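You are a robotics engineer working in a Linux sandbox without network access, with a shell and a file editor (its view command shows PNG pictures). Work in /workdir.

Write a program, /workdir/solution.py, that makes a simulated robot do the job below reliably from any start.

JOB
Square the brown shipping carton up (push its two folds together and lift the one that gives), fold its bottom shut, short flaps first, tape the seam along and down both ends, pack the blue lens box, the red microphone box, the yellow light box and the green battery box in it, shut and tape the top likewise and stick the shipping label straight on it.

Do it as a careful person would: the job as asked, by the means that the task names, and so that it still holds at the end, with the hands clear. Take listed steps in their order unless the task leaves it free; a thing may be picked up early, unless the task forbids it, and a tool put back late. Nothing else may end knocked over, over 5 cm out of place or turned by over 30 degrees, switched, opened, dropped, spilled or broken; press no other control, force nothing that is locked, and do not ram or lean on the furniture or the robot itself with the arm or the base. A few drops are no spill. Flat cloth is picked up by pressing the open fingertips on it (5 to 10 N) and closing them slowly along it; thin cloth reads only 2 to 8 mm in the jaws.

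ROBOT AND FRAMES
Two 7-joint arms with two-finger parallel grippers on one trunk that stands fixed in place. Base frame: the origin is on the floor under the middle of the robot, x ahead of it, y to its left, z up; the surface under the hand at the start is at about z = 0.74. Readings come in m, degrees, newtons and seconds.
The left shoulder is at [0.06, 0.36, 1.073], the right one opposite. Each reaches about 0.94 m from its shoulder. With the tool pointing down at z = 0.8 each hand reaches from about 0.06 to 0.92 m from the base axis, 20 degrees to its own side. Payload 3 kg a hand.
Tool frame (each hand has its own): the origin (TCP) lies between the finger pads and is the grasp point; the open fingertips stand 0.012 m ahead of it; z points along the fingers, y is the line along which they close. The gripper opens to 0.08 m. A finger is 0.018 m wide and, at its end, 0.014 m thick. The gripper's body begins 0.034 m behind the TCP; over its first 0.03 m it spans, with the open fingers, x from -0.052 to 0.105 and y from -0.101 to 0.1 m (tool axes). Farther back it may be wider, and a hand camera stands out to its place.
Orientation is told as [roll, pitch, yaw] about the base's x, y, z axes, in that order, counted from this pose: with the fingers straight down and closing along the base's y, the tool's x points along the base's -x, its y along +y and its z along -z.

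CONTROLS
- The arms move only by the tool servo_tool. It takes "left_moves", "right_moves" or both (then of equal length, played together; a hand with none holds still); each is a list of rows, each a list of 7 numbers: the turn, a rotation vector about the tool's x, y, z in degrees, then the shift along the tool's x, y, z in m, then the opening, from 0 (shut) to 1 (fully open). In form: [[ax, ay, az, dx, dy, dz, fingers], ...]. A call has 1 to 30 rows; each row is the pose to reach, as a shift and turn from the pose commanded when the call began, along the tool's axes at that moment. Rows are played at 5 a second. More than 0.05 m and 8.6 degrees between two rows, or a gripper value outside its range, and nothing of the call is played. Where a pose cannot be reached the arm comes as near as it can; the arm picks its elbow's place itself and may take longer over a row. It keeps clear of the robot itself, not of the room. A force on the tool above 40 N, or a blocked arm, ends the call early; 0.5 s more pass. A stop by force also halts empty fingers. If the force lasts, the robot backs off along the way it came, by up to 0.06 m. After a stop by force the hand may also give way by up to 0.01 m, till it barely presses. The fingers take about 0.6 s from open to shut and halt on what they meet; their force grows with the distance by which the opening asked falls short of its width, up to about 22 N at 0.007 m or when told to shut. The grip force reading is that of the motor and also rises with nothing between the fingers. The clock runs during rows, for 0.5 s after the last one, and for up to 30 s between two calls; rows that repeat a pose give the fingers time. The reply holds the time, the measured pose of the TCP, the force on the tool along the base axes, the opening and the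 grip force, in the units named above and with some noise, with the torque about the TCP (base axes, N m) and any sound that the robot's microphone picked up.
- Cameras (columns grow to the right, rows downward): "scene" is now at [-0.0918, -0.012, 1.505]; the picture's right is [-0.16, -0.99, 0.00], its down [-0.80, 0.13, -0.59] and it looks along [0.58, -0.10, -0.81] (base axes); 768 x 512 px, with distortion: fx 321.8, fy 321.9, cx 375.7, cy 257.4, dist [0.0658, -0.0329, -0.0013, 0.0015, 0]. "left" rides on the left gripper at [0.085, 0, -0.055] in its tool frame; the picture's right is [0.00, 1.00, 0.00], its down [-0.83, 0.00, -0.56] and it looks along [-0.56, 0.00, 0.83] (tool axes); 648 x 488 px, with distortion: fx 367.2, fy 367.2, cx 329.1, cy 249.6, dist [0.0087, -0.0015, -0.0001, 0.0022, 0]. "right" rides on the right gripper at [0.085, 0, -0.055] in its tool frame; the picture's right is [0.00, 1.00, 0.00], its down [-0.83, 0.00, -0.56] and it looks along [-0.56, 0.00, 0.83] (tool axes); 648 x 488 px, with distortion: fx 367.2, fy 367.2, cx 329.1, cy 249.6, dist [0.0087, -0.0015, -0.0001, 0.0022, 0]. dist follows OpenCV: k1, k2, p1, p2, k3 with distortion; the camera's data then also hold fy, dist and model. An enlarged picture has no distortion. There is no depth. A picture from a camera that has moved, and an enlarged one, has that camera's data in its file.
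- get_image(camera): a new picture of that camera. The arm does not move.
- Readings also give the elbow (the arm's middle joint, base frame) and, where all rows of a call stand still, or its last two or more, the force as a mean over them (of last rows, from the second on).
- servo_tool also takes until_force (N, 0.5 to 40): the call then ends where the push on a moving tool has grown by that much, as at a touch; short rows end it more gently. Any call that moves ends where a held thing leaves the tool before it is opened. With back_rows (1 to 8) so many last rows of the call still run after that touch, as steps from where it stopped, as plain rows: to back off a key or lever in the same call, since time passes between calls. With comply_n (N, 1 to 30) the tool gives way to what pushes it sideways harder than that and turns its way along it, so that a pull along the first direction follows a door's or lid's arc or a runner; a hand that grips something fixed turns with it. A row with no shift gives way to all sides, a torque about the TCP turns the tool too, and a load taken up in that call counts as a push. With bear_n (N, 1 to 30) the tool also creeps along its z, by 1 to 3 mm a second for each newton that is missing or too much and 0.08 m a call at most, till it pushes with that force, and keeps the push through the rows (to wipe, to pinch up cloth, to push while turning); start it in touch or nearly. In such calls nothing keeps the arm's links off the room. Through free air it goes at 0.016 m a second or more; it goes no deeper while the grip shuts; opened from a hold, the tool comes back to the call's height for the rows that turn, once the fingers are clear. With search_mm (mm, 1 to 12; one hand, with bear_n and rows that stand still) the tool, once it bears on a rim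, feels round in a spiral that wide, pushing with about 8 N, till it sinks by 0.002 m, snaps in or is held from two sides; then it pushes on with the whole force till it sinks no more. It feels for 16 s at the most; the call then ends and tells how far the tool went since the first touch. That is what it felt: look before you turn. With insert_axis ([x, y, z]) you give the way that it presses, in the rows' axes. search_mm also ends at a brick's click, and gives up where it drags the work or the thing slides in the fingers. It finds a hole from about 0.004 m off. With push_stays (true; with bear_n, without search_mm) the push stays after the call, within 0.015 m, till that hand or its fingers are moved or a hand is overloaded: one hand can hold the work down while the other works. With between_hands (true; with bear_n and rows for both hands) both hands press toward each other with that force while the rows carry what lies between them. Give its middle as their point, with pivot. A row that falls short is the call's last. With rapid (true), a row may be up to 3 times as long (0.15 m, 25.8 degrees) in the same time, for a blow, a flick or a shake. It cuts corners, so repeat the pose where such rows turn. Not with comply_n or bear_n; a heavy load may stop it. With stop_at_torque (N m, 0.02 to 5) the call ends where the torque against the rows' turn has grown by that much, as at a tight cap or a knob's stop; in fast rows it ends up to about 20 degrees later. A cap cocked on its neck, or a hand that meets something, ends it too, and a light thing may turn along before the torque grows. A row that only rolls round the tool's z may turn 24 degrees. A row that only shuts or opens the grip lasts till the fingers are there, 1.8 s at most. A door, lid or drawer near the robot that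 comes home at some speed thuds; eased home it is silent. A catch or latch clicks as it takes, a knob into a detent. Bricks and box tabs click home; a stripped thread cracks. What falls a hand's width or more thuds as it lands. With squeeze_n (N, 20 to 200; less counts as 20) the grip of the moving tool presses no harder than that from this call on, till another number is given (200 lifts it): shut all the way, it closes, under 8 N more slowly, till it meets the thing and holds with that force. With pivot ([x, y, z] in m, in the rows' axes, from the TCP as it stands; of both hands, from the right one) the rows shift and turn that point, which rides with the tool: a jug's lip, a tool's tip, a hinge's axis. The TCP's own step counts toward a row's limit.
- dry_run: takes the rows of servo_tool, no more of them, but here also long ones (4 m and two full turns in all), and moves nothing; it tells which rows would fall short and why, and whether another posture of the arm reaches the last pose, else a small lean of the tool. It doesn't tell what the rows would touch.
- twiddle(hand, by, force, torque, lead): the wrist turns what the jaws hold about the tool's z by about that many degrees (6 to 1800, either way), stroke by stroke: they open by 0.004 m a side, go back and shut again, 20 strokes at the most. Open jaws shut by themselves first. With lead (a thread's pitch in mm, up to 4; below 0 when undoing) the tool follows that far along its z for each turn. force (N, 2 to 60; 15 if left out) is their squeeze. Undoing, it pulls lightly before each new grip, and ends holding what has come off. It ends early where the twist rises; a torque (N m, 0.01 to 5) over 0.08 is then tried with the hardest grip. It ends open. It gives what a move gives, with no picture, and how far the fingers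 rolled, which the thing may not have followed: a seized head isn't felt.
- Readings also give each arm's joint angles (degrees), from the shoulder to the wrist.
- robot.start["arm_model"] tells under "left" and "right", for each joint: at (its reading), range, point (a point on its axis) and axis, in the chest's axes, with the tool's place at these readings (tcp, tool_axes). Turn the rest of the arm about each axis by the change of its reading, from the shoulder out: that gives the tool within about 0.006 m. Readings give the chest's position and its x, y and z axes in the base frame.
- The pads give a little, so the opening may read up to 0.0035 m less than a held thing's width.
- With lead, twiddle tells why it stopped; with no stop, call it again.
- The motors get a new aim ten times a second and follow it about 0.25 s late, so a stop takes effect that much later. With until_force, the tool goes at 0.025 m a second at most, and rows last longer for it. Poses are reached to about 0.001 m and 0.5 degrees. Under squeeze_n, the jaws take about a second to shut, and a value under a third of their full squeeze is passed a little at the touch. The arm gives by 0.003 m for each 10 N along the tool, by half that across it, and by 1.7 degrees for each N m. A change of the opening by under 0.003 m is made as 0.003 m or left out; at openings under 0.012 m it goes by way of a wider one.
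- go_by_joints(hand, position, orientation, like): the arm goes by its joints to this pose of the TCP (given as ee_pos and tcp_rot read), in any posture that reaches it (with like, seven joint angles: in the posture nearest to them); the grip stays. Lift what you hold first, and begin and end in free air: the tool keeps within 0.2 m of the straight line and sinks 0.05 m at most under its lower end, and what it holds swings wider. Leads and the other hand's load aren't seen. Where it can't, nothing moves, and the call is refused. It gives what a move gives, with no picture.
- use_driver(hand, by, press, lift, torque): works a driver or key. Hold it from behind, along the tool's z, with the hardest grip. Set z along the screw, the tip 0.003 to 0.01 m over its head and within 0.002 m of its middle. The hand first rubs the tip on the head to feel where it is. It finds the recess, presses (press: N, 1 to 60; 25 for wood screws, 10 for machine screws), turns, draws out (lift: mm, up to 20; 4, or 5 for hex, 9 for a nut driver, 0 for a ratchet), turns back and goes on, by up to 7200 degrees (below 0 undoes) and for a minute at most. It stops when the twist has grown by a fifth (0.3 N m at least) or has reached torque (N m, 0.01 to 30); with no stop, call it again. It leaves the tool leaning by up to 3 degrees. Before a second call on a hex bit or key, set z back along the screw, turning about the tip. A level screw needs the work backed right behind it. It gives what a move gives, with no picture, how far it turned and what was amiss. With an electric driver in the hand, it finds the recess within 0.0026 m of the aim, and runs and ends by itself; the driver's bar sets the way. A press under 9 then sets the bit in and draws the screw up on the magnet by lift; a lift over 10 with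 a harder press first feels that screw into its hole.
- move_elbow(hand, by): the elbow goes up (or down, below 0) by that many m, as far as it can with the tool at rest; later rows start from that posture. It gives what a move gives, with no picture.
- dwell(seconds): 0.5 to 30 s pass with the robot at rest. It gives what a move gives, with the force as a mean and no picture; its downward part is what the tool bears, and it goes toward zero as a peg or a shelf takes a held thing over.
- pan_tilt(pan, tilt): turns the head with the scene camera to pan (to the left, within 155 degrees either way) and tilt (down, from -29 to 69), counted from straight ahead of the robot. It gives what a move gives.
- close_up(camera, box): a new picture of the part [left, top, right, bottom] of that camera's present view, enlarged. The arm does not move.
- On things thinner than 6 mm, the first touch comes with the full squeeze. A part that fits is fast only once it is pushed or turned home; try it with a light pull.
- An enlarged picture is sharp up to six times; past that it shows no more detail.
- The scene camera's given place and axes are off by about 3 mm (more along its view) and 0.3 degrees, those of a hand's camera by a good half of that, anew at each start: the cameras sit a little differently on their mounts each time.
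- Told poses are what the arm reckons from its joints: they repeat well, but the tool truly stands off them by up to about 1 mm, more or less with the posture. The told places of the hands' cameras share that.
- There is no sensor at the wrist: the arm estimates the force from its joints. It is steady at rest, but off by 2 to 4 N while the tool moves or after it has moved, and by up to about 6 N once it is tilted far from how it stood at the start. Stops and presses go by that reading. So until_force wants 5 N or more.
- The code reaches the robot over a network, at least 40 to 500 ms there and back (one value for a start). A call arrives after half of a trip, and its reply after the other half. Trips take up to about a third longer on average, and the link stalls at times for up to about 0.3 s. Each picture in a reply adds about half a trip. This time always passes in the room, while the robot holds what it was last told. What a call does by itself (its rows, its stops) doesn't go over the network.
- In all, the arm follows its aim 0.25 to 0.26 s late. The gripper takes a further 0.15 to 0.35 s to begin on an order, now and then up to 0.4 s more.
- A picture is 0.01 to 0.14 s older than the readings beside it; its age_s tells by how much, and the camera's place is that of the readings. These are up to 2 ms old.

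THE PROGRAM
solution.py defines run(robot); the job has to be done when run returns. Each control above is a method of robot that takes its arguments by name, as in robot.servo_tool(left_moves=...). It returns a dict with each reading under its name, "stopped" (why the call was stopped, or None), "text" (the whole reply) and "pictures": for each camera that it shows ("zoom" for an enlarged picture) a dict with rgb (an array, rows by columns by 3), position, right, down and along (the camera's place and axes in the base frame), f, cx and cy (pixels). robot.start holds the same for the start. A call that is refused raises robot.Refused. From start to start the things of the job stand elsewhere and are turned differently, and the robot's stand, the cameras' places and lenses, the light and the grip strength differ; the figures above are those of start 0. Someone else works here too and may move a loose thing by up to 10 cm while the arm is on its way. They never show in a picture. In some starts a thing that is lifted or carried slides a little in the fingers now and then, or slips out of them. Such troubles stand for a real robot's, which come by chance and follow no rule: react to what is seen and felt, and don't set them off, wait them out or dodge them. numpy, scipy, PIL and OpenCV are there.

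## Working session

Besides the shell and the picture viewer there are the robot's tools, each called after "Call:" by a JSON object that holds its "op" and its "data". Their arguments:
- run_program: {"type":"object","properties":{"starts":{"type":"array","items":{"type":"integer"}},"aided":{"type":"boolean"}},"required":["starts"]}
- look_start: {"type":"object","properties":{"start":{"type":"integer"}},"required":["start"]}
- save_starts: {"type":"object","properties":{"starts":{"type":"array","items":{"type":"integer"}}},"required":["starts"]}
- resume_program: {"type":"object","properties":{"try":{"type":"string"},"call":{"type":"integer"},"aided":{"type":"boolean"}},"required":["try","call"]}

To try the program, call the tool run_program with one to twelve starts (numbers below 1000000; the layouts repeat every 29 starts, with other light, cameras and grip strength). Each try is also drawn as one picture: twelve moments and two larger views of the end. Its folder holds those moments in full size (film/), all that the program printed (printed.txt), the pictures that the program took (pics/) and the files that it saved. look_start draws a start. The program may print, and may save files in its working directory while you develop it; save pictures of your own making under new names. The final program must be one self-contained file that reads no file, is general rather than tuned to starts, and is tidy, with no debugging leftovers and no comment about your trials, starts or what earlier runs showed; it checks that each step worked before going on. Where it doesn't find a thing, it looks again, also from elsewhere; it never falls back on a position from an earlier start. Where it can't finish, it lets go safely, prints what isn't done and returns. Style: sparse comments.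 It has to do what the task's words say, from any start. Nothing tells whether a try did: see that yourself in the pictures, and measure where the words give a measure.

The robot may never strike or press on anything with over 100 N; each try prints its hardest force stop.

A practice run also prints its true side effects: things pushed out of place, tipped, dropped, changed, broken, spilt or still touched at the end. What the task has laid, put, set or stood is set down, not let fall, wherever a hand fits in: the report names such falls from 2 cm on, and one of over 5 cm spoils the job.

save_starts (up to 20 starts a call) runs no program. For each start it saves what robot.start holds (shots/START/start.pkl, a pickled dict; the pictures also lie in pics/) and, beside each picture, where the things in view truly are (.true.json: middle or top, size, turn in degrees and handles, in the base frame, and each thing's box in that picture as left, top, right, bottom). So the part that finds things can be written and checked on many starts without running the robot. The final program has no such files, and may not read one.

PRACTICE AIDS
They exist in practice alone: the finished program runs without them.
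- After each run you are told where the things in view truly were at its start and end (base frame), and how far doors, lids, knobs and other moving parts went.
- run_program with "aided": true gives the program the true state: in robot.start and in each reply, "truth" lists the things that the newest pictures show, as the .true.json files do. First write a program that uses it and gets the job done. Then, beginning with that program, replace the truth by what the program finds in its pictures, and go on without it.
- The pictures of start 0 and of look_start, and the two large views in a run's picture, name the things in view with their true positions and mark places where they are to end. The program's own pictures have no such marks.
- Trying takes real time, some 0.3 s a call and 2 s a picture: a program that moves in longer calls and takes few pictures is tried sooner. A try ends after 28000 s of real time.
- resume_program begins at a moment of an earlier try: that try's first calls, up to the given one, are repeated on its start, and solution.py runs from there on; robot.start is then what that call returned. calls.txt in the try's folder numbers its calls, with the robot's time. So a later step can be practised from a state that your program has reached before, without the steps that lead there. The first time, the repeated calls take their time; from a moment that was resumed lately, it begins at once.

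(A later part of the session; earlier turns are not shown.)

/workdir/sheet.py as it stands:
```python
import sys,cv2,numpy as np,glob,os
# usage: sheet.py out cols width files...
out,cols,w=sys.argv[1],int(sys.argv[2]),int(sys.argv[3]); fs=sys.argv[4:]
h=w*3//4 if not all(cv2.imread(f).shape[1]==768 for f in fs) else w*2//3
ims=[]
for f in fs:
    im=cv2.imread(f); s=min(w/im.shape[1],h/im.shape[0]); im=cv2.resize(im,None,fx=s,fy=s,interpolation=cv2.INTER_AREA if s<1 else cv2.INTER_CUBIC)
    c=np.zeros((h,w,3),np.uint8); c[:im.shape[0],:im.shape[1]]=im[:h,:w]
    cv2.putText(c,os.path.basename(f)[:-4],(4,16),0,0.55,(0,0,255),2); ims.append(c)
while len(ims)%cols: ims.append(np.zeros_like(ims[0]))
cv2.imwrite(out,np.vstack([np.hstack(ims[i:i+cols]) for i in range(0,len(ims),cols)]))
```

```bash
cd /workdir && cat src/b_view.py; cat src/x_dbg.py; cat lg.sh tl.sh b.sh
```

```text
# Hue, its tolerance (degrees) and strength, in the plane of log(red/green) and log(green/blue).
COLOURS = {"card": (56, 18, 0.35), "red": (3, 22, 0.7), "yellow": (80, 11, 0.85), "green": (146, 35, 0.7), "blue": (238, 30, 0.62)}
# Where the dark pad of an open finger meets its light shell, in the axes of the hand's camera.
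PAD_RIM = np.array([[0.0495, 0.0268, 0.0967], [0.0496, 0.0351, 0.0846], [0.0490, 0.0497, 0.0951]])


class View:
    """A picture with its camera."""

    def __init__(self, picture):
        self.rgb = np.ascontiguousarray(picture["rgb"][..., :3])
        self.size = vec(*self.rgb.shape[1::-1])
        self.at = np.array(picture["position"], float)
        u, _, vt = np.linalg.svd(np.column_stack([picture["right"], picture["down"], picture["along"]]))
        self.R = u @ vt
        self.f = vec(picture["f"], picture.get("fy") or picture["f"])
        self.centre = vec(picture["cx"], picture["cy"])
        self.dist = np.zeros(5) if picture.get("dist") is None else np.array(picture["dist"], float)
        logs = np.log(cv2.GaussianBlur(self.rgb.astype(np.float32), (0, 0), 0.7) + 6)
        ratios = logs[..., :2] - logs[..., 1:]
        grey = (np.abs(ratios).max(-1) < 0.2) & (logs[..., 1] >= np.median(logs[..., 1]))
        if not grey.any():
            grey = ~grey
        ratios = self.ratios = ratios - np.median(ratios[grey], 0)
        self.hue = np.degrees(np.arctan2(ratios[..., 1], ratios[..., 0]))
        self.chroma = np.linalg.norm(ratios, axis=-1)
        self.bright = np.exp(logs[..., 1] - np.median(logs[..., 1][grey]))

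    def pixels(self, points):
        c = (np.asarray(points, float) - self.at) @ self.R
        depth = np.maximum(c[..., 2], 1e-6)
        x, y = np.clip(c[..., 0] / depth, -1.6, 1.6), np.clip(c[..., 1] / depth, -1.6, 1.6)
        k1, k2, p1, p2, k3 = self.dist
        r2 = x * x + y * y
        k = 1 + r2 * (k1 + r2 * (k2 + r2 * k3))
        u = x * k + 2 * p1 * x * y + p2 * (r2 + 2 * x * x)
        v = y * k + p1 * (r2 + 2 * y * y) + 2 * p2 * x * y
        return np.stack([u, v], -1) * self.f + self.centre

    def scale(self, point):
        """Pixels per metre at a point."""
        return self.f[1] / max(0.05, (point - self.at) @ self.R[:, 2])

    def frame(self, point, radius):
        """The part of the picture round a point, for a close-up."""
        half = self.size * min(0.5, radius * self.scale(point) / self.size[1])
        middle = np.clip(self.pixels(point), half, self.size - half)
        return [*(middle - half), *(middle + half)]

    def tint(self, colour):
        """How far each pixel has a colour, from 0 to 1."""
        if colour == "white":
            return np.clip((self.bright - 0.55) / 0.25, 0, 1) * np.clip((0.24 - self.chroma) / 0.12, 0, 1)
        hue, tolerance, strength = COLOURS[colour]
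        return np.clip(2 * self.chroma / strength - 0.5, 0, 1) * (np.abs(wrapped(self.hue - hue)) < tolerance)

    def patch(self, image, points):
        pixels = self.pixels(points)
        return sample(image, pixels) * ((pixels > 0) & (pixels < self.size - 1)).all(-1)

    def silhouette(self, parts):
        body = np.zeros(self.hue.shape, np.float32)
        for part in parts:
            cv2.fillConvexPoly(body, cv2.convexHull(np.round(self.pixels(part) * 16).astype(np.int32)), 1, shift=4)
        return body

    def outline(self, parts, step):
        """Points on the outline of a union of convex parts, as weights on their corners, and its outward normals."""
        corners = self.pixels(np.vstack(parts))
        weights, normals, first, each = [], [], 0, np.eye(len(corners))
        for part in parts:
            hull = first + cv2.convexHull(corners[first:first + len(part)].astype(np.float32), returnPoints=False)[:, 0]
            first += len(part)
            for i, j in zip(hull, np.roll(hull, -1)):
                edge = corners[j] - corners[i]
                count = round(np.linalg.norm(edge) / step)
                for t in (np.arange(count) + 0.5) / max(1, count):
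                    weights.append(each[i] * (1 - t) + each[j] * t)
                    normals.append(unit(vec(edge[1], -edge[0])))
        weights, normals = np.reshape(weights, (-1, len(corners))), np.reshape(normals, (-1, 2))
        points = self.pixels(weights @ np.vstack(parts))
        keep = ((points > 4) & (points < self.size - 5)).all(1)
        keep &= sample(self.silhouette(parts), points + 2.5 * normals) < 0.3
        return weights[keep], normals[keep]


def sample(image, pixels):
    return map_coordinates(image, [pixels[..., 1], pixels[..., 0]], order=1, mode="nearest")


def mount_error(view):
    """How far a hand's camera stands off its told place, along its own axes, judged by where it sees the open fingers."""
    rim = np.vstack([np.linspace(a, b, 12)[1:-1] for a, b in zip(PAD_RIM, PAD_RIM[1:])])
    rim = np.vstack([rim, rim * (-1, 1, 1)])
    outward, shade, error = np.sign(rim) * (1, 0, 0), np.log(view.bright), np.zeros(3)
    for step in (0.0015, 0.0005, 0.0002):
        options = error + step * np.array(list(product(range(-4, 5), range(-4, 5), range(-8, 9))))
        shell, pad = (sample(shade, view.pixels(view.at + (rim + side * max(step, 0.0003) * outward - options[:, None]) @ view.R.T)) for side in (1, -1))
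        error = options[np.argmax(np.minimum(shell - pad, 1.2).sum(1))]
    return error


def grid(spot, ahead, left, up=(0.0,)):
    """All points at these distances from a spot."""
    a, b, c = (v[..., None] for v in np.meshgrid(ahead, left, up, indexing="ij"))
    return spot.at + a * spot.ahead + b * spot.left + c * UP


def block(spot, ahead, left, up):
    return grid(spot, ahead, left, up).reshape(-1, 3)


def disc(centre, radius, up):
    return np.array([centre + radius * heading(a) + z * UP for a in range(0, 360, 15) for z in up])


def both_ways(length):
    return -length / 2, length / 2


def flat_shape(spot):
    end, width = (LENGTH + WIDTH) / 2 - CARD, both_ways(WALL + 2 * FLAP)
    return [block(spot, both_ways(WALL), both_ways(LENGTH + WIDTH), (0, 0.01)), block(spot, width, (-end, end), (0, 0.006)),
            block(spot, width, (-end, LENGTH - 2 * CARD - end), (0.01, 0.014))]


def gun_shape(spot):
    return [block(spot, (-0.118, 0.017), both_ways(GUN_HANDLE), (-0.013, 0.013)),
            disc(spot.at + 0.0713 * spot.ahead + 0.027 * spot.left, 0.036, (0.024, 0.026))]


def label_shape(spot):
    return [block(spot, *map(both_ways, LABEL_SIZE), (0.0,))]


def carton_shape(box):
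    ahead, across = box.ahead, heading(box.yaw + 90 + box.shear)
    parts = [np.array([level(box.at + x * ahead + y * across, z) for x in both_ways(LENGTH + CARD)
                       for y in both_ways(WIDTH + CARD) for z in (TABLE, box.at[2] - CARD / 2)])]
    sides = (across, ahead, WIDTH, LENGTH - 2 * CARD, 0), (ahead, across, LENGTH, WIDTH - 2.5 * CARD, CARD)
    for (out, along, span, width, drop), angles in zip(sides, (box.flaps[:2], box.flaps[2:])):
        for sign, angle in zip((1, -1), angles):
            crease = box.at + sign * out * (span + CARD) / 2 - drop * UP
            rise, face = UP * cos(angle) - sign * out * sin(angle), sign * out * cos(angle) + UP * sin(angle)
            parts.append(np.array([crease + r * rise + w * along + t * face for r in (0, FLAP) for w in both_ways(width) for t in both_ways(CARD)]))
    return parts


def with_flaps(views, box):
    """The carton with each flap at the angle that best fills the card's colour in the pictures."""
    gains = [2 * view.tint("card") - 1 for view in views]
    for i in range(4):
        options = [replace(box, flaps=(*box.flaps[:i], angle, *box.flaps[i + 1:])) for angle in (box.flaps[i], *range(-60, 91, 6))]
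        cover = [sum((gain * view.silhouette(carton_shape(option))).sum() for view, gain in zip(views, gains))
                 - 200 * (option.flaps[i] != box.flaps[i]) for option in options]
        box = options[np.argmax(cover)]
    return box


@dataclass
class Model:
    """A thing's colour and convex parts; print narrower than gaps is taken for its colour."""
    name: str
    colour: str
    shape: object
    area: float
    gaps: float = 0.0
    period: float = 180.0

    def tint(self, view, point):
        size = 2 * round(self.gaps * view.scale(point) / 2) + 1
        return cv2.morphologyEx(view.tint(self.colour).astype(np.float32), cv2.MORPH_CLOSE, np.ones((size, size), np.uint8))

    def edges(self, view, tint, spot, reach):
        """For points on the model's outline, where the colour ends, within reach pixels."""
        parts = self.shape(spot)
        weights, normals = view.outline(parts, max(3.0, 0.025 * math.sqrt(self.area) * view.scale(spot.at)))
        points = view.pixels(weights @ np.vstack(parts))
        offsets, half = np.linspace(-1.5 * reach, 1.5 * reach, 61), 10
        total = np.cumsum(sample(tint, points[:, None] + offsets[:, None] * normals[:, None]), 1)
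        drop = (2 * total[:, half:-half] - total[:, :-2 * half] - total[:, 2 * half:]) / half
        offsets = offsets[half:-half] + reach / 40
        best = np.argmax(drop - 0.1 * np.abs(offsets) / reach, 1)
        found = (drop[np.arange(len(best)), best] > 0.45) & (np.abs(offsets[best]) < 0.95 * reach)
        return weights[found], normals[found], (points + offsets[best, None] * normals)[found], len(found)

    def fit(self, views, guess):
        """The pose that lays the model's outline on the colour's edges, and the share of the outline that lies there."""
        tints, spot = [self.tint(view, guess.at) for view in views], guess
        size = math.sqrt(self.area) * views[0].scale(guess.at)
        close = 1.5 + 0.01 * size
        for reach in np.geomspace(max(8.0, size / 4), 1.5 * close, 6):
            edges = [self.edges(view, tint, spot, reach) for view, tint in zip(views, tints)]
            if sum(len(e[0]) for e in edges) < 12:
                return guess, 0.0

            def misses(change):
                corners = np.vstack(self.shape(guess.changed(change)))
                gaps = [((view.pixels(w @ corners) - p) * n).sum(1) for view, (w, n, p, _) in zip(views, edges)]
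                return np.concatenate(gaps + [0.01 * reach * change])

            change = least_squares(misses, spot.since(guess), loss="cauchy", f_scale=reach / 4, max_nfev=8).x
            spot = guess.changed(change)
        return spot, (np.abs(misses(change)[:-len(change)]) < close).sum() / sum(e[3] for e in edges)

    def blobs(self, view, guess, radius):
        """Patches of the colour round a guess that have about the thing's size, the nearest first."""
        cell, span = 0.003, np.arange(-radius, radius, 0.003)
        points = grid(guess, span, span)[:, :, 0]
        mask = view.patch(self.tint(view, guess.at), points) > 0.5
        _, _, stats, middles = cv2.connectedComponentsWithStats(mask.astype(np.uint8))
        spots = [replace(guess, at=points[round(row), round(column)]) for size, (column, row) in zip(stats[1:, 4], middles[1:])
                 if 0.4 < size * cell ** 2 / self.area < 4]
        return sorted(spots, key=guess.apart)

    def find(self, views, guess, radius=0.2):
        """The thing at or round a guess, or None."""
        best = self.fit(views, guess)
        if best[1] < 0.8:
            for start, angle in product(self.blobs(views[0], guess, radius + math.sqrt(self.area))[:4], (0, 30, -30, 60, -60, 90)):
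                best = max(best, self.fit(views, replace(start, yaw=start.yaw + angle)), key=lambda fit: fit[1] - fit[0].apart(guess) / 4)
                if best[1] >= 0.8:
                    break
        self.score = best[1]
        return replace(best[0], yaw=wrapped(best[0].yaw, self.period)) if best[1] >= 0.55 else None


class CartonModel(Model):
    def fit(self, views, guess):
        return super().fit(views, with_flaps(views, super().fit(views, guess)[0]))


def item_model(item):
    length, width, _ = item.size
    return Model(item.name, item.colour, lambda spot: [block(spot, *map(both_ways, item.size))], length * width, 0.016, 90 if length == width else 180)


FLAT = Model("flat carton", "card", flat_shape, 0.1)
CARTON = CartonModel("carton", "card", carton_shape, 0.06)
GUN = Model("tape gun", "red", gun_shape, 0.005, period=360)
LABEL = Model("label", "white", label_shape, 0.0087, 0.012)


def backstop(view, bench):
    """How far ahead the bench is free: the foot of the leaflet lies just under its lowest drawing."""
    ahead = np.arange(0.13, 0.36, 0.003)
    brown = (view.patch(view.tint("card") * (view.chroma > 0.29), grid(bench, ahead, np.arange(-0.2, 0.2, 0.003))[:, :, 0]) > 0.5).sum(1) > 2
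    brown[:np.argmin(brown)] = False
    return ahead[np.argmax(brown)] - 0.025 if brown.any() else 0.3


def tape_cover(view, box, end):
    """How much of half the seam, and of the wall under its end, differs in colour from the card beside it."""
    def cover(ahead, up):
        seam, beside = (np.median([view.patch(view.ratios[..., i], grid(box, end * ahead, left, up)) for i in (0, 1)], 2)
                        for left in ((-0.014, -0.007, 0.007, 0.014), (-0.05, -0.04, 0.04, 0.05)))
        return (np.linalg.norm(seam - beside, axis=0) > 0.04).mean()

    return cover(np.arange(0, LENGTH / 2 - 0.005, 0.004), (0.002,)), cover(vec((LENGTH + CARD) / 2), -np.arange(0.012, 0.05, 0.004))


def is_packed(views, box, item):
    points = grid(box, np.arange(-0.1, 0.1, 0.003), np.arange(-0.07, 0.07, 0.003), (TABLE + item.place[2] - box.at[2],))
    return max(view.patch(view.tint(item.colour), points).sum() for view in views) * 0.003 ** 2 > 0.2 * item.size[0] * item.size[1]


# ---- development only
import json, sys
np.set_printoptions(precision=4, suppress=True, linewidth=200)
LOG = open('log.txt', 'w'); LOOKS = open('looks.jsonl', 'w'); TR = {}; LASTPIC = []
def log(*a): print(*a, file=LOG, flush=True)
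def short_name(n): return n.replace('brown shipping carton', 'C')
def summary(truth):
    out = []
    for t in truth:
        n = short_name(t['name'])
        if 'now' in t:
            if abs(t['now']) > 2.5 and n not in ('C back wall', 'C right wall'): out.append(''.join(w[0] for w in n.split()[1:]) + '=%.0f' % t['now'])
        elif 'centre' in t and 'yaw' in t:
            o = TR.get(n)
            if o is None or np.linalg.norm(np.subtract(o['centre'], t['centre'])) > 0.0025 or abs(o['yaw'] - t['yaw']) > 1.5 or abs(o['tilt'] - t['tilt']) > 1.5:
                out.append('%s%s y%.0f t%.0f' % (n.split()[-2 if 'box' in n else -1], t['centre'], t['yaw'], t['tilt']))
            else: continue
        TR[n] = t
    return ' '.join(sorted(out))
_take = Rig.take
def take(self, reply):
    r = _take(self, reply); self.reply = reply
    f = sys._getframe(1); names = []
    while f:
        if isinstance(f.f_locals.get('self'), Job): names.append('%s:%d' % (f.f_code.co_name, f.f_lineno))
        f = f.f_back
    s = '#%s %.0fs %s ' % (getattr(self.robot, '_n', '?'), reply.get('time', 0), names[0] if names else '')
    if 'pictures' in reply and reply['pictures']: LASTPIC.append((getattr(self.robot, '_n', 0), list(reply['pictures'])))
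    for a in self.arms:
        q = np.array(reply.get(a.name + '_joint angles', [0] * 7)); m = np.minimum(q - [-164, -99, -164, 6, -164, -33, -209], [164, 99, 164, 174, 164, 179, 119] - q)
        s += '%s%s F%s w%.0f %s' % (a.name[0].upper(), np.round(a.at, 3).tolist(), np.round(a.force).astype(int).tolist(), a.width * 1000, ('g%.0f ' % reply.get(a.name + '_gripper_force', 0) if 'pick' in s else '') + ('q%d!%d ' % (m.argmin() + 1, m.min()) if m.min() < 10 else ''))
    if not reply.get('pictures') or 'time' in reply:
        log(s.replace(', ', ','), summary(reply.get('truth') or []).replace(', ', ','))
        log('   q', *[np.round(reply[a.name + '_joint angles']).astype(int).tolist() + np.round(reply[a.name + '_elbow'], 2).tolist() for a in self.arms])
    else: summary(reply.get('truth') or [])
    for l in reply.get('text', '').split('\n'):
        if l.strip() and not l.startswith(('left_', 'right_', 'time', 'chest', 'head', 'left joints', 'right joints', 'truth', 'stops so far')) and not reply.get('pictures'): log('   >', l[:260])
    return r
Rig.take = take
def T(rig, name):
    for t in rig.reply.get('truth') or []:
        if short_name(t['name']) == name: return t
    return TR.get(name)
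RIG = []
def true_of(m, guess):
    rig = RIG[0]
    if m is FLAT:
        t = T(rig, 'C'); y = t['yaw'] + 90; return Spot(level(t['centre'], TABLE) - 0.08 * heading(y + 90), y)
    if m is GUN:
        t = T(rig, 'red tape gun'); y = t['yaw']; return Spot(level(t['centre'], GUN_HEIGHT) - 0.0335 * heading(y) - 0.0176 * heading(y + 90), y)
    if m is LABEL:
        t = T(rig, 'shipping label'); return Spot(vec(*t['centre']), t['yaw'] + 90)
    if m is CARTON:
        t = T(rig, 'C'); w = T(rig, 'C back wall'); return Spot(level((vec(*t['centre']) + vec(*w['centre'])) / 2, guess.at[2]), guess.yaw + wrapped(t['yaw'] - guess.yaw, 180))
    t = T(rig, m.name); return Spot(vec(*t['centre']), wrapped(t['yaw'], 90))
def js(s): return None if s is None else {k: (np.asarray(v).tolist()) for k, v in s.__dict__.items()}
_find = Model.find
def find(self, views, guess, *a):
    r = _find(self, views, guess, *a)
    try: t = true_of(self, guess)
    except Exception: t = None
    print(json.dumps({'kind': self.name, 'guess': js(guess), 'found': js(r), 'true': js(t), 'score': self.score, 'pics': [v.n for v in views]}), file=LOOKS, flush=True)
    log('   SEE %s %.2f' % (self.name, self.score), 'NONE' if r is None else 'from guess %s err %s %s' % (Spot.since(r, guess).round(), t and Spot.since(r, t).round(1), (np.round(r.flaps), round(r.shear, 1)) if self is CARTON else ''))
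    return r
Model.find = find
_vinit = View.__init__
def vinit(self, p): _vinit(self, p); self.n = LASTPIC[-1] if LASTPIC else None
View.__init__ = vinit
_taped = tape_cover
def tape_cover(*a): r = _taped(*a); log('   TAPE', np.round(r, 2)); return r
_packed = is_packed
def is_packed(*a): r = _packed(*a); log('   PACKED', a[2].colour, r); return r
_finit = Failed.__init__
def finit(self, *a): _finit(self, *a); log('   FAILED', *a); print('failed:', *a)
Failed.__init__ = finit

CAM_AT, CAM_ALONG = vec(0.085, 0, -0.055), unit(vec(-0.562, 0, 0.827))
def view_pose(target, along, dist, y):
    along = unit(along); y = unit(np.asarray(y, float) - np.dot(y, along) * along)
    R = axes(along, y) @ axes(CAM_ALONG, vec(0, 1, 0)).T
    return np.asarray(target) - along * dist - R @ CAM_AT, R
def swing(rig, arm, p, R, like=None):
    rpy = Rotation.from_matrix(R @ DOWN_POSE).as_euler("xyz", degrees=True)
    rig.take(rig.robot.go_by_joints(hand=arm.name, position=[float(v) for v in p], orientation=[float(v) for v in rpy], **({} if like is None else {"like": [float(v) for v in like]}))); arm.sync()

import pickle, copy
STATES = {}; JOB = []
_jinit = Job.__init__
def jinit(self, robot): JOB.append(self); _jinit(self, robot); RIG.append(self.rig)
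Job.__init__ = jinit
def dump(rig):
    if not JOB: return
    st = {k: (type(v).__name__, v.__dict__) if isinstance(v, Spot) else {n: s.__dict__ for n, s in v.items()} if k == 'goods' else v for k, v in JOB[0].__dict__.items() if isinstance(v, (Spot, float)) or k == 'goods'}
    with open('states.pkl', 'ab') as f: pickle.dump((getattr(rig.robot, '_n', 0), [(a.p, a.R, a.g) for a in rig.arms], st), f)
_play = Rig.play
def play(self, *a): dump(self); return _play(self, *a)
Rig.play = play
def restore(robot, name, n, first=None):
    """state after log line #n"""
    job = Job(robot); f = open('/workdir/runs/%s/states.pkl' % name, 'rb')
    while True:
        k, arms, st = pickle.load(f)
        if k >= n: break
    for cam in ('left', 'right'):
        g = '/workdir/runs/%s/pics/000_%s' % (first or name, cam); d = json.load(open(g + '.json')); d['rgb'] = cv2.imread(g + '.png')[..., ::-1].copy(); job.rig.mounts[cam] = mount_error(View(d))
    for a, (p, R, g) in zip(job.arms, arms): a.p, a.R, a.g = p, R, g
    for k, v in st.items():
        setattr(job, k, {n: Spot(**d) for n, d in v.items()} if k == 'goods' else globals()[v[0]](**v[1]) if isinstance(v, tuple) else v)
    return job

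_run = run
def run(robot):
    try: _run(robot)
    finally:
        if QUIET: robot.pan_tilt(pan=150, tilt=-25); robot.get_image(camera='scene')
QUIET = False
#!/bin/bash
# lg.sh run from to [width]
awk -v a=${2:-0} -v b=${3:-9999} '/^#/{n=substr($1,2)+0} n>=a&&n<=b' runs/$1/log.txt | grep -v "${Q:-^   q}" | grep -v ' 0s \|> taken\|times; it has\|^carton\|^flat' | sed 's/ w80//g; s/ [bflr][bt]f=\(90\|89\|-41\)//g; s/ lw=8[89]//; s/\([^0-9]\)0\.\([0-9]\)/\1.\2/g; s/ (the readings are from.*//' | cut -c1-${4:-200}
#!/bin/bash
# tl.sh run : compact tape log
./lg.sh $1 0 999 400 | awk '/draw_tape/{p=1} /put_back/{p=0} p||/TAPE|FAILED/' | sed 's/^#[0-9]* [0-9]*s draw_tape:[0-9]*\([0-9][0-9]\) L\[[^]]*\] F\[[^]]*\]\( w..\)\? R\[[^]]*\]/\1/; s/\(w2[0-9]\).*/\1/; s/ w22//; s/   > heard: /</' | grep -v "^#" | awk '{k=$2; if(k!=o||$1~/^</||$1~/TAPE/)printf "%s ", $0; o=k} END{print ""}' | sed 's/   */ /g'
#!/bin/bash
# b.sh [extra files]: development build
cd /workdir; cat src/a_rig.py src/b_view.py $(ls src/c_*.py 2>/dev/null) src/d_job.py src/x_dbg.py "$@" > solution.py && python3 -m py_compile solution.py
```

```bash
cd /workdir && ./lg.sh 056_start91 14 42 260; echo ------; ./lg.sh 056_start90 18 40 260
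```

```text
#15 16s slide_flat:714 L[.46,.115,.791] F[0,0,0] R[.472,-.115,.795] F[-1,-1,0]  
#16 17s slide_flat:715 L[.461,.115,.771] F[1,0,0] R[.472,-.115,.775] F[0,0,1]  
#17 19s slide_flat:715 L[.461,.115,.763] F[0,2,5] R[.472,-.115,.766] F[0,0,2]  
#18 20s slide_flat:715 L[.461,.115,.763] F[-1,2,8] R[.472,-.115,.766] F[-2,-2,8]  
#19 22s slide_flat:717 L[.382,.123,.763] F[3,1,6] R[.381,-.106,.766] F[2,-2,9]  C[.385,.088,.742] y-90 t0
#20 23s slide_flat:718 L[.381,.124,.789] F[0,0,-2] R[.379,-.106,.792] F[0,-1,0]  
#21 25s seek:648 L[.412,.199,.98] F[2,0,1] R[.408,-.182,.98] F[0,1,-1]  
   SEE flat carton 1.00 from guess [5. 0. 0.] err [ .4  1.1 -.3] 
#24 27s open_up:769 L[.387,.217,.783] F[-1,-1,0] w48 R[.384,-.196,.79] F[-2,0,1] w48  
#25 28s open_up:770 L[.386,.216,.753] F[1,0,1] w48 R[.384,-.196,.76] F[-1,-2,0] w48  
#26 31s open_up:773 L[.386,.208,.753] F[1,24,4] w48 R[.384,-.188,.759] F[0,-27,3] w48  
#27 34s open_up:779 L[.386,.207,.772] F[1,25,0] w48 R[.383,-.188,.758] F[0,-27,-1] w48  C[.384,.089,.751] y-90 t5 lw=6
#28 36s open_up:780 L[.386,.204,.811] F[0,22,1] w48 R[.383,-.185,.759] F[0,-23,-1] w48  C[.385,.089,.771] y-90 t15 lw=17
#29 38s open_up:781 L[.387,.202,.88] F[0,4,-1] w48 q4!9 R[.384,-.183,.87] F[0,-5,-1] w48  C[.401,.086,.829] y-83 t32 lw=34
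#30 41s stand_up:793 L[.441,.192,.942] F[-1,4,-2] w48 R[.438,-.186,.943] F[1,-1,0] w48  C[.477,.074,.891] y-75 t51 lw=49
#31 44s stand_up:794 L[.44,.19,.932] F[-1,6,-1] w48 R[.438,-.184,.932] F[-1,-4,3] w48  C[.498,.074,.897] y-70 t75 lw=50
#32 47s stand_up:795 L[.432,.187,.94] F[0,4,0] w48 R[.43,-.18,.94] F[-1,-5,3] w48  C[.439,.073,.855] y-76 t44 lw=54
#33 52s stand_up:796 L[.517,.094,.903] F[8,19,8] w50 R[.43,-.079,.902] F[-7,-18,18] w45  C[.444,.013,.81] y-118 t39 lw=135
#34 54s stand_up:798 L[.523,.107,.873] F[-1,1,-1] w48 R[.42,-.094,.873] F[-2,-2,6] w48  C[.446,.019,.793] y-118 t28 lw=119
#35 56s stand_up:799 L[.549,.158,.873] F[-1,0,0] w48 R[.394,-.145,.874] F[2,0,3] w48  C[.446,.021,.742] y-118 t0 lw=78
#36 58s stand_up:800 L[.554,.166,.98] F[-1,2,0] w48 R[.39,-.153,.98] F[-1,-1,2] w48 q4!2  lw=78
#37 62s seek:648 L[.393,.172,1.112] F[0,1,-1] R[.565,-.166,1.112] F[1,0,0]  lw=78
#38 64s seek:648 L[.393,.172,1.112] F[0,1,-1] R[.565,-.167,1.112] F[1,0,0]  lw=78
   SEE carton .36 NONE
#41 67s rise:636 L[.393,.172,1.112] F[0,1,-1] R[.565,-.167,1.112] F[1,0,0]  lw=78
#42 70s stand_back:640 L[.45,.4,1.15] F[0,-1,-1] R[.449,-.4,1.15] F[0,-1,0]  lw=78
------
#18 22s slide_flat:715 L[.592,.046,.764] F[-3,1,7] R[.595,-.184,.766] F[0,-1,9]  
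#19 24s slide_flat:717 L[.519,.078,.763] F[2,-3,4] R[.517,-.151,.766] F[2,-2,8] w79  C[.522,.045,.742] y-91 t0
#20 25s slide_flat:718 L[.518,.079,.79] F[-1,0,0] R[.516,-.151,.793] F[0,0,-1]  
#21 27s seek:648 L[.548,.154,.98] F[-1,-1,-1] R[.545,-.226,.98] F[0,1,-1]  
   SEE flat carton .98 from guess [ 4. -0. -0.] err [-0.  -1.3  .3] 
#24 30s open_up:769 L[.523,.17,.784] F[0,0,0] w48 R[.518,-.242,.79] F[1,0,1] w48  
#25 31s open_up:770 L[.523,.17,.754] F[-1,-1,-1] w48 R[.518,-.241,.76] F[1,0,1] w48  
#26 34s open_up:773 L[.523,.162,.754] F[-2,22,2] w48 R[.518,-.233,.76] F[1,-23,4] w48  
#27 35s open_up:773 L[.523,.162,.754] F[0,24,2] w48 R[.518,-.233,.76] F[1,-25,4] w48  
#28 38s open_up:779 L[.523,.162,.771] F[0,20,-2] w48 R[.518,-.233,.758] F[1,-22,0] w48  C[.521,.045,.75] y-91 t4 lw=6
#29 40s open_up:780 L[.524,.159,.811] F[0,14,1] w48 R[.518,-.23,.76] F[0,-17,-3] w48  C[.522,.045,.77] y-91 t15 lw=17
#30 42s open_up:781 L[.523,.157,.88] F[-1,2,-3] w48 R[.518,-.229,.87] F[0,-4,0] w48  C[.521,.041,.839] y-91 t15 lw=32
#31 45s stand_up:793 L[.562,.148,.943] F[-1,1,-3] w48 R[.558,-.23,.943] F[3,-2,-1] w48  C[.561,.031,.902] y-91 t19 lw=46
#32 48s stand_up:794 L[.562,.146,.933] F[0,3,-2] w48 R[.558,-.228,.932] F[2,0,0] w48  C[.561,.03,.898] y-91 t20 lw=49
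#33 52s stand_up:795 L[.555,.142,.94] F[1,1,-2] w48 R[.55,-.225,.94] F[1,0,-2] w48  C[.515,.029,.939] y-113 t90 lw=54
#34 56s stand_up:796 L[.596,.045,.9] F[3,8,1] w48 R[.511,-.12,.899] F[-3,-5,-2] w48  C[.488,.004,.897] y-166 t90 lw=135
#35 58s stand_up:798 L[.604,.063,.873] F[0,0,2] w48 R[.502,-.138,.873] F[4,2,-2] w48  C[.497,.017,.871] y-163 t90 lw=121
#36 60s stand_up:799 L[.63,.114,.873] F[-2,-1,0] w48 R[.475,-.189,.874] F[2,2,0] w48  C[.518,.032,.871] y-155 t90 lw=93
#37 62s stand_up:800 L[.634,.123,.98] F[0,-1,0] w48 R[.471,-.198,.98] F[2,2,-2] w48  lw=93
#38 66s seek:648 L[.473,.128,1.112] F[0,0,-1] R[.646,-.21,1.112] F[0,-1,1]  lw=93
#39 68s seek:648 L[.474,.128,1.112] F[0,-1,-2] R[.646,-.21,1.112] F[1,0,1]  lw=93
   SEE carton .95 from guess [-2.  1. -3.] err [ .6 -.7 -.9] (array([0., 0., 0., 0.]), np.float64(4.1))
```

```bash
cd /workdir && ls runs/056_start91 runs/056_start91/film | head -50; cat runs/056_start91/printed.txt | head -20; sed -n 24,36p runs/056_start91/calls.txt | cut -c1-200; grep -A1 '^#2[6-9]\|^#3[0-3]' runs/056_start91/log.txt | grep '   q'
```

```text
runs/056_start91:
calls.txt
film
film.png
log.txt
looks.jsonl
pics
printed.txt
solution.py
states.pkl

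runs/056_start91/film:
00_0s.png
01_17s.png
02_34s.png
03_62s.png
04_83s.png
05_96s.png
06_112s.png
07_126s.png
08_151s.png
09_176s.png
10_200s.png
11_215s.png
failed: the carton was not found
failed: the flat carton was not found
failed: the flat carton was not found
Stopped: the flat carton was not found. Not done: squaring the carton up, folding the bottom's short flaps, folding the bottom's long flaps, taping the bottom, turning the carton over, opening the top, packing the blue lens box, packing the red microphone box, packing the yellow light box, packing the green battery box, folding the top shut, taping the top, laying the label on, pressing the label down.
24 28.5 s servo_tool
25 30.9 s servo_tool
26 33.6 s servo_tool
27 35.8 s servo_tool
28 38.3 s servo_tool
29 41.1 s servo_tool
30 43.8 s servo_tool
31 47.4 s servo_tool
32 52.0 s servo_tool
33 53.9 s servo_tool
34 56.1 s servo_tool
35 57.6 s servo_tool
36 62.0 s servo_tool
   q [27, 20, -1, 159, 2, 1, -66, 0.22, 0.28, 1.34] [19, 19, 5, 154, -40, 15, -27, 0.23, -0.3, 1.35]
   q [28, 15, -2, 160, 1, 5, -65, 0.21, 0.29, 1.36] [19, 19, 5, 154, -40, 15, -26, 0.23, -0.29, 1.34]
   q [27, 6, -2, 162, 0, 12, -64, 0.16, 0.31, 1.38] [19, 19, 5, 154, -40, 15, -26, 0.23, -0.29, 1.35]
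   q [30, -9, -5, 165, 23, 22, -85, 0.09, 0.35, 1.4] [-19, -9, 52, 162, 42, 23, -95, 0.08, -0.3, 1.39]
   q [39, -10, -28, 154, 64, 45, -130, 0.1, 0.38, 1.4] [-16, -10, 28, 154, 72, 52, -133, 0.08, -0.33, 1.4]
   q [30, 14, -35, 148, 87, 94, -161, 0.21, 0.33, 1.36] [-23, 12, 19, 150, 84, 83, -160, 0.2, -0.39, 1.37]
   q [31, 18, -36, 146, 85, 102, -72, 0.22, 0.32, 1.35] [-22, 14, 17, 147, 79, 89, -70, 0.21, -0.4, 1.36]
   q [29, 44, -25, 108, 80, 116, -65, 0.31, 0.26, 1.25] [-14, 17, 30, 156, 127, 77, -88, 0.23, -0.36, 1.35]
```

```bash
cd /workdir && for r in runs/05[06]_start* runs/04[5-9]_start*; do echo -n "$(basename $r) "; grep -h 'open_up\|stand_up' $r/log.txt | grep -v ' 0s ' | awk '{s=""; for(i=1;i<=NF;i++){if($i~/^C\[/){s=$(i+1)" "$(i+2)}; if($i~/^lw=/) s=s" "$i}; if(s!="")printf "| %s ", s}END{print ""}' | cut -c1-170; done
```

```text
050_start60 | y-90 t5 lw=6 | y-91 t15 lw=17 | y-90 t15 lw=32 | y-90 t19 lw=47 | y-90 t21 lw=49 | y-113 t90 lw=54 | y-166 t90 lw=135 | y-163 t90 lw=120 | y-155 t90 lw=93 |  lw=93 
050_start69 | y-91 t5 lw=6 | y-91 t15 lw=16 | y-91 t16 lw=34 | y-91 t20 lw=47 | y-91 t21 lw=50 | y-113 t90 lw=54 | y-166 t90 lw=135 | y-163 t90 lw=121 | y-155 t90 lw=92 |  lw=92 
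050_start90 | y-90 t5 lw=6 | y-90 t15 lw=17 | y-90 t15 lw=32 | y-90 t20 lw=47 |  lw=49 | y-113 t90 lw=54 | y-166 t90 lw=135 | y-163 t90 lw=121 | y-155 t90 lw=93 |  lw=93 
050_start94 | y-90 t5 lw=6 | y-90 t15 lw=17 | y-90 t16 lw=35 | y-90 t20 lw=47 |  lw=49 | y-113 t90 lw=54 | y-166 t90 lw=135 | y-164 t90 lw=121 | y-155 t90 lw=93 |  lw=93 
056_start105 | y-91 t5 lw=6 | y-91 t15 lw=17 | y-91 t16 lw=34 | y-91 t20 lw=47 | y-91 t21 lw=49 | y-114 t90 lw=54 | y-166 t90 lw=135 | y-164 t90 lw=121 | y-155 t90 lw=93 |  lw=93 
056_start90 | y-91 t4 lw=6 | y-91 t15 lw=17 | y-91 t15 lw=32 | y-91 t19 lw=46 | y-91 t20 lw=49 | y-113 t90 lw=54 | y-166 t90 lw=135 | y-163 t90 lw=121 | y-155 t90 lw=93 |  lw=93 
056_start91 | y-90 t5 lw=6 | y-90 t15 lw=17 | y-83 t32 lw=34 | y-75 t51 lw=49 | y-70 t75 lw=50 | y-76 t44 lw=54 | y-118 t39 lw=135 | y-118 t28 lw=119 | y-118 t0 lw=78 |  lw=78 
056_start95 | y-89 t5 lw=6 | y-89 t15 lw=17 | y-89 t16 lw=34 | y-89 t19 lw=47 | y-89 t21 lw=50 | y-112 t90 lw=54 | y-166 t90 lw=135 | y-164 t90 lw=121 | y-155 t90 lw=93 |  lw=93 
056_start96 | y-94 t5 lw=6 | y-94 t15 lw=17 | y-94 t15 lw=32 | y-94 t19 lw=46 | y-94 t20 lw=49 | y-116 t90 lw=53 | y-166 t90 lw=135 | y-163 t90 lw=121 | y-155 t90 lw=92 |  lw=92 
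056_start99 | y-91 t5 lw=6 | y-91 t15 lw=17 | y-91 t15 lw=33 | y-91 t20 lw=48 | y-91 t20 lw=49 | y-113 t90 lw=54 | y-166 t90 lw=135 | y-163 t90 lw=121 | y-155 t90 lw=92 |  lw=92 
045_start50 
046_start30 | y-90 t19 lw=47 | y-90 t21 lw=50 | y-113 t90 lw=54 | y-166 t90 lw=135 | y-163 t90 lw=121 | y-155 t90 lw=92 |  lw=92 
046_start34 | y-90 t20 lw=48 | y-90 t21 lw=50 | y-113 t90 lw=54 | y-166 t90 lw=135 | y-163 t90 lw=121 | y-154 t90 lw=92 |  lw=92 
046_start35 | y-93 t19 lw=47 | y-93 t20 lw=48 | y-116 t90 lw=54 | y-166 t90 lw=135 | y-163 t90 lw=121 | y-155 t90 lw=93 |  lw=93 
046_start47 | y-90 t20 lw=48 | y-90 t20 lw=49 | y-113 t90 lw=54 | y-166 t90 lw=135 | y-163 t90 lw=121 | y-155 t90 lw=92 |  lw=92 
047_start34 
048_start59 | y-90 t5 lw=6 | y-90 t15 lw=17 | y-90 t16 lw=34 | y-90 t20 lw=48 | y-90 t21 lw=50 | y-113 t90 lw=54 | y-166 t90 lw=135 | y-163 t90 lw=121 | y-155 t90 lw=93 |  lw=93 
048_start76 | y-91 t5 lw=6 | y-91 t15 lw=17 | y-91 t16 lw=34 | y-91 t20 lw=47 | y-90 t21 lw=50 | y-113 t90 lw=54 | y-166 t91 lw=135 | y-164 t90 lw=121 | y-155 t90 lw=93 |  lw=93 
049_start60 | y-90 t0 | y-90 t5 lw=6 | y-90 t15 lw=17 | y-90 t15 lw=32 | y-90 t20 lw=47 | y-90 t21 lw=49 | y-112 t90 lw=54 | y-166 t90 lw=135 | y-163 t90 lw=121 | y-155 t90 lw=93 |  
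049_start63 | y-90 t5 lw=6 | y-90 t15 lw=17 | y-90 t15 lw=33 | y-90 t20 lw=48 |  lw=50 | y-112 t90 lw=54 | y-166 t90 lw=135 | y-163 t90 lw=121 | y-154 t90 lw=92 |  lw=92 
049_start69 | y-91 t5 lw=6 | y-91 t15 lw=16 | y-91 t16 lw=34 | y-91 t19 lw=47 | y-90 t21 lw=49 | y-113 t90 lw=54 | y-166 t90 lw=135 | y-163 t90 lw=121 | y-155 t90 lw=92 |  lw=92 
049_start78 | y-92 t5 lw=6 | y-92 t15 lw=17 | y-92 t15 lw=33 | y-92 t19 lw=46 | y-92 t21 lw=49 | y-114 t90 lw=54 | y-166 t90 lw=135 | y-163 t90 lw=121 | y-155 t90 lw=93 |  lw=93 
```

```bash
cd /workdir && python3 sheet.py v/a.png 2 700 runs/056_start91/film/02_34s.png runs/056_start91/film/03_62s.png && for r in runs/056_start{90,95,96,99,105} runs/050_start{60,69,94}; do echo $r; grep -A1 'open_up:78[01]\|open_up:7[0-9][0-9] ' $r/log.txt | grep -v '^--' | tail -4 | cut -c1-120 | sed 's/ w48.*R\[/ R[/'; done | grep -v '^#' | cut -c1-130
```

```text
runs/056_start90
   q [27, 21, -3, 136, 2, 24, -69, 0.23, 0.28, 1.34] [17, 27, -2, 137, -21, 20, -53, 0.27, -0.3, 1.32]
   q [19, 10, 4, 138, 18, 29, -84, 0.19, 0.31, 1.37] [-11, 9, 26, 144, 13, 26, -87, 0.19, -0.35, 1.37]
runs/056_start95
   q [5, 3, 4, 168, -3, 10, -77, 0.16, 0.35, 1.38] [33, 24, 6, 143, -26, 21, -28, 0.22, -0.24, 1.33]
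   q [12, -14, -4, 169, 22, 25, -100, 0.06, 0.36, 1.4] [2, 3, 38, 154, 19, 19, -68, 0.14, -0.31, 1.39]
runs/056_start96
   q [28, 15, -8, 147, 6, 18, -78, 0.21, 0.29, 1.36] [37, 24, -10, 144, -10, 17, -49, 0.23, -0.25, 1.33]
   q [24, 3, -5, 149, 22, 27, -94, 0.15, 0.33, 1.38] [12, 3, 14, 152, 22, 22, -82, 0.15, -0.32, 1.38]
runs/056_start99
   q [19, 11, -5, 154, 2, 15, -78, 0.2, 0.32, 1.37] [37, 25, -6, 140, -14, 20, -44, 0.23, -0.24, 1.32]
   q [17, -2, -3, 156, 22, 26, -97, 0.13, 0.34, 1.39] [12, 6, 19, 149, 18, 22, -75, 0.16, -0.31, 1.38]
runs/056_start105
   q [26, 7, 1, 161, -2, 13, -62, 0.17, 0.31, 1.38] [19, 18, 3, 155, -40, 14, -27, 0.23, -0.3, 1.35]
   q [28, -8, -1, 164, 24, 22, -86, 0.09, 0.34, 1.4] [-20, -10, 51, 163, 44, 24, -98, 0.08, -0.3, 1.39]
runs/050_start60
   q [30, 23, -12, 134, 11, 25, -81, 0.24, 0.28, 1.33] [24, 32, -3, 127, -15, 26, -54, 0.28, -0.27, 1.3]
   q [24, 12, -8, 136, 22, 32, -93, 0.2, 0.31, 1.36] [1, 15, 18, 134, 10, 28, -80, 0.22, -0.33, 1.36]
runs/050_start69
   q [24, 6, -5, 162, 2, 12, -73, 0.17, 0.32, 1.38] [31, 21, -1, 149, -27, 16, -32, 0.22, -0.26, 1.34]
   q [31, -9, -13, 164, 20, 23, -91, 0.1, 0.36, 1.4] [-1, -2, 34, 158, 28, 20, -82, 0.12, -0.31, 1.39]
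runs/050_start94
   q [-2, 5, 9, 164, -5, 11, -78, 0.17, 0.35, 1.38] [36, 25, 2, 141, -21, 22, -31, 0.23, -0.23, 1.32]
   q [2, -10, 6, 165, 26, 26, -105, 0.08, 0.35, 1.4] [9, 5, 31, 151, 17, 19, -66, 0.15, -0.3, 1.38]
```

View /workdir/v/a.png

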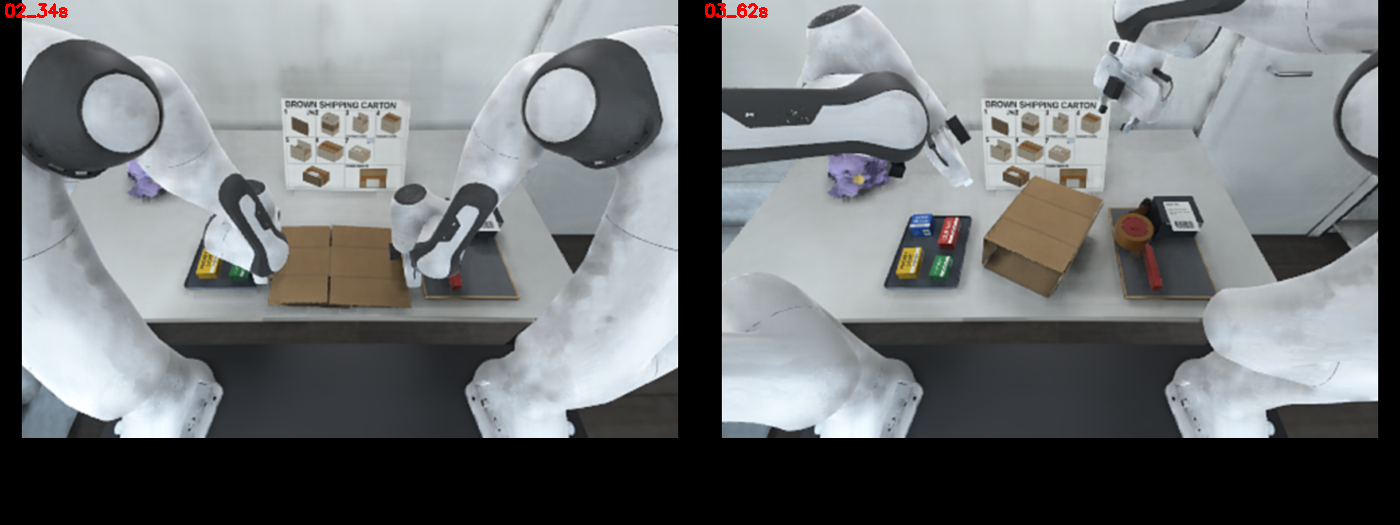

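```bash
cd /workdir && grep -n 'pick:\|FAILED' runs/056_start95/log.txt | cut -c1-60 | awk '{printf "%s %s %s; ", $1,$2,$3}'; echo; ./lg.sh 056_start95 0 999 250 | awk '/fold_top/{f=1} f' | awk '/pick:/{p=1} p' | head -42
```

```text
120:#72 127s pick:942; 122:#73 129s pick:943; 124:#74 130s pick:947; 260:#144 285s pick:942; 262:#145 287s pick:943; 264:#146 289s pick:947; 294:#162 318s pick:942; 296:#163 320s pick:943; 298:#164 322s pick:947; 301: FAILED stopped; 322:#177 342s pick:942; 324:#178 344s pick:943; 326:#179 345s pick:947; 356:#195 374s pick:942; 358:#196 376s pick:943; 360:#197 377s pick:947; 388:#212 403s pick:942; 390:#213 405s pick:943; 392:#214 406s pick:947; 464:#256 485s pick:942; 466:#257 487s pick:943; 468:#258 489s pick:947; 533: FAILED the; 547:#301 586s pick:942; 549:#302 588s pick:943; 551:#303 590s pick:947; 620: FAILED the; 634:#348 692s pick:942; 636:#349 694s pick:943; 638:#350 696s pick:947; 705: FAILED the; 
#256 485s pick:942 L[.496,.254,1.033] F[-1,-2,-1] g0 R[.434,-.227,.786] F[-2,0,20] w48 g0  btf=43 ftf=43 ltf=88 rtf=88
#257 487s pick:943 L[.496,.254,1.033] F[-1,-1,-1] g0 R[.434,-.227,.786] F[-2,-2,22] w23 g21  btf=43 ftf=43 gun[.464,-.205,.779] y9 t0 label[.516,-.303,.831] y-90 t0 ltf=88 rtf=88
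#258 489s pick:947 L[.496,.254,1.033] F[0,-1,-1] g0 R[.432,-.226,.807] F[2,5,-4] w22 g21  btf=43 ftf=43 gun[.463,-.204,.799] y8 t2 label[.516,-.303,.825] y-90 t0 ltf=88 rtf=88
#259 491s tape:970 L[.496,.254,1.033] F[0,-2,0] R[.432,-.227,1.079] F[-1,1,-3] w22  btf=43 ftf=43 gun[.462,-.206,1.067] y7 t7 ltf=88 rtf=88
#260 497s draw_tape:1005 L[.466,.164,1.016] F[-1,0,-1] w68 R[.676,.054,1.116] F[2,-1,-2] w22  btf=43 ftf=43 gun[.69,.065,1.082] y135 t96 ltf=88 rtf=88
#261 499s draw_tape:1007 L[.422,.065,.926] F[0,-1,0] w68 R[.675,.055,1.117] F[2,-1,-3] w22  btf=43 ftf=43 ltf=88 rtf=88
#262 501s draw_tape:1008 L[.423,.065,.869] F[2,-1,10] w67 R[.676,.054,1.117] F[2,-1,-4] w22  btf=78 ftf=79
#263 502s draw_tape:1008 L[.422,.064,.859] F[1,-2,12] w66 R[.676,.054,1.117] F[2,-2,-5] w22 
#264 503s draw_tape:1008 L[.423,.064,.858] F[0,-1,18] w66 R[.676,.054,1.117] F[2,-1,-5] w22 
#265 506s draw_tape:1009 L[.423,.064,.858] F[0,-1,18] w66 R[.676,.054,.97] F[2,0,-3] w22  gun[.689,.065,.935] y136 t96
#266 511s draw_tape:1011 L[.423,.064,.858] F[0,0,18] w66 R[.641,.056,1.034] F[4,-2,-6] w22  gun[.654,.066,.998] y138 t96
#267 512s draw_tape:1013 L[.423,.064,.858] F[0,-1,18] w66 R[.641,.056,1.034] F[4,-1,-6] w22 
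#268 514s draw_tape:1013 L[.423,.064,.858] F[0,0,18] w66 R[.641,.055,1.027] F[4,-2,1] w22  gun[.654,.066,.991] y138 t96
#269 517s draw_tape:1015 L[.423,.064,.858] F[1,-1,18] w66 R[.551,.06,1.033] F[4,-1,6] w22  gun[.57,.07,1.0] y70 t96
#270 521s draw_tape:1016 L[.49,.152,.894] F[0,-1,0] R[.552,.06,1.033] F[3,0,5] w22  btf=53 gun[.57,.07,1.0] y73 t96
#271 523s draw_tape:1018 L[.489,.132,.864] F[0,-2,1] R[.552,.06,1.033] F[3,0,5] w22  btf=53
#272 524s draw_tape:1018 L[.489,.132,.86] F[-3,0,15] R[.552,.06,1.033] F[3,0,4] w22  btf=53
#273 529s draw_tape:1019 L[.489,.132,.86] F[-3,0,14] R[.391,.067,1.026] F[3,-2,4] w22  btf=53 gun[.423,.076,1.005] y9 t95
#274 532s draw_tape:1019 L[.489,.132,.86] F[-3,0,15] R[.257,.073,.982] F[2,-2,1] w22  btf=53 gun[.295,.082,.978] y4 t93
#275 537s draw_tape:1020 L[.489,.132,.86] F[-3,0,16] R[.201,.075,.91] F[-2,-1,-3] w22  btf=53 ftf=87 gun[.238,.084,.918] y3 t91
#276 541s draw_tape:1020 L[.49,.132,.86] F[-2,0,16] R[.231,.074,.913] F[4,0,-5] w22  btf=53 ftf=87 gun[.269,.083,.91] y3 t93
#277 544s draw_tape:1024 L[.49,.132,.86] F[-2,0,16] R[.273,.073,.952] F[3,-3,-4] w22  btf=53 ftf=87 gun[.308,.081,.937] y6 t94
#278 546s draw_tape:1024 L[.49,.132,.86] F[-2,0,16] R[.29,.071,.962] F[3,-1,-6] w22  btf=53 ftf=87 gun[.323,.08,.943] y7 t94
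#279 547s draw_tape:1024 L[.49,.132,.86] F[-2,-1,16] R[.304,.071,.968] F[2,-1,-4] w22  btf=53 ftf=87 gun[.335,.08,.946] y9 t95
#280 550s draw_tape:1027 L[.49,.132,.86] F[-2,0,16] R[.305,.07,1.079] F[4,-1,-4] w22  btf=53 ftf=87 gun[.335,.08,1.055] y11 t95
#281 551s draw_tape:1028 L[.489,.132,.905] F[0,-1,-1] R[.306,.07,1.079] F[3,-2,-3] w22  btf=52 ftf=52 ltf=88 rtf=88
#282 553s tape:977 L[.494,.252,1.033] F[-1,-1,-2] R[.305,.07,1.079] F[2,0,-4] w22  btf=52 ftf=52 ltf=88 rtf=88
#283 555s tape:979 L[.494,.252,1.033] F[0,0,0] R[.519,.061,1.112] F[2,-1,-6] w22  btf=52 ftf=52 gun[.536,.071,1.078] y89 t95 ltf=88 rtf=88
#284 559s put_back:951 L[.495,.252,1.033] F[0,0,-1] R[.454,-.158,1.11] F[2,0,-2] w22  btf=52 ftf=52 gun[.487,-.143,1.095] y-7 t28 ltf=88 rtf=88
#285 563s put_back:951 L[.494,.252,1.033] F[-1,-1,-1] R[.432,-.226,.809] F[-2,3,-3] w22  btf=52 ftf=52 gun[.464,-.204,.807] y7 t10 ltf=88 rtf=88
#286 565s put_back:952 L[.494,.252,1.033] F[-1,-1,-1] R[.434,-.226,.788] F[-4,1,19] w22  btf=52 ftf=52 gun[.467,-.204,.784] y8 t6 ltf=88 rtf=88
#287 567s put_back:953 L[.494,.252,1.033] F[-1,-1,0] R[.434,-.225,.788] F[1,1,0] w48  btf=52 ftf=52 gun[.465,-.204,.779] y8 t0 ltf=88 rtf=88
#288 569s put_back:954 L[.495,.252,1.032] F[0,-1,0] R[.432,-.227,.979] F[1,1,1] w48  btf=52 ftf=52 ltf=88 rtf=88
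#289 573s seek:648 L[.495,.252,1.033] F[0,-2,0] R[.477,-.128,1.033] F[1,-2,2]  btf=52 ftf=52 ltf=88 rtf=88
   SEE carton .88 from guess [ 1.  0. -0.] err [-.4  .3  .4] (array([54, 48, 90, 90]), np.float64(1.8))
   FAILED the tape does not hold the flaps
#292 575s rise:636 L[.494,.253,1.1] F[-1,-2,-2] R[.478,-.128,1.1] F[1,1,1]  btf=52 ftf=52 ltf=88 rtf=88
#293 576s seek:648 L[.495,.253,1.034] F[-1,-2,0] R[.478,-.127,1.033] F[1,1,3]  btf=52 ftf=52 ltf=88 rtf=88
   SEE carton .89 from guess [-0. -0. -0.] err [-.4  .3  .4] (array([54, 48, 90, 90]), np.float64(1.9))
#296 580s tape:966 L[.495,.253,1.034] F[-1,-2,0] R[.433,-.227,1.033] F[-1,3,2] w48  btf=52 ftf=52 ltf=88 rtf=88
#297 582s seek:648 L[.495,.253,1.034] F[0,-2,0] R[.433,-.227,.929] F[0,1,1] w48  btf=52 ftf=52 ltf=88 rtf=88
   SEE tape gun .92 from guess [-1. -1.  1.] err [-2.2 -1.2  .1] 
```

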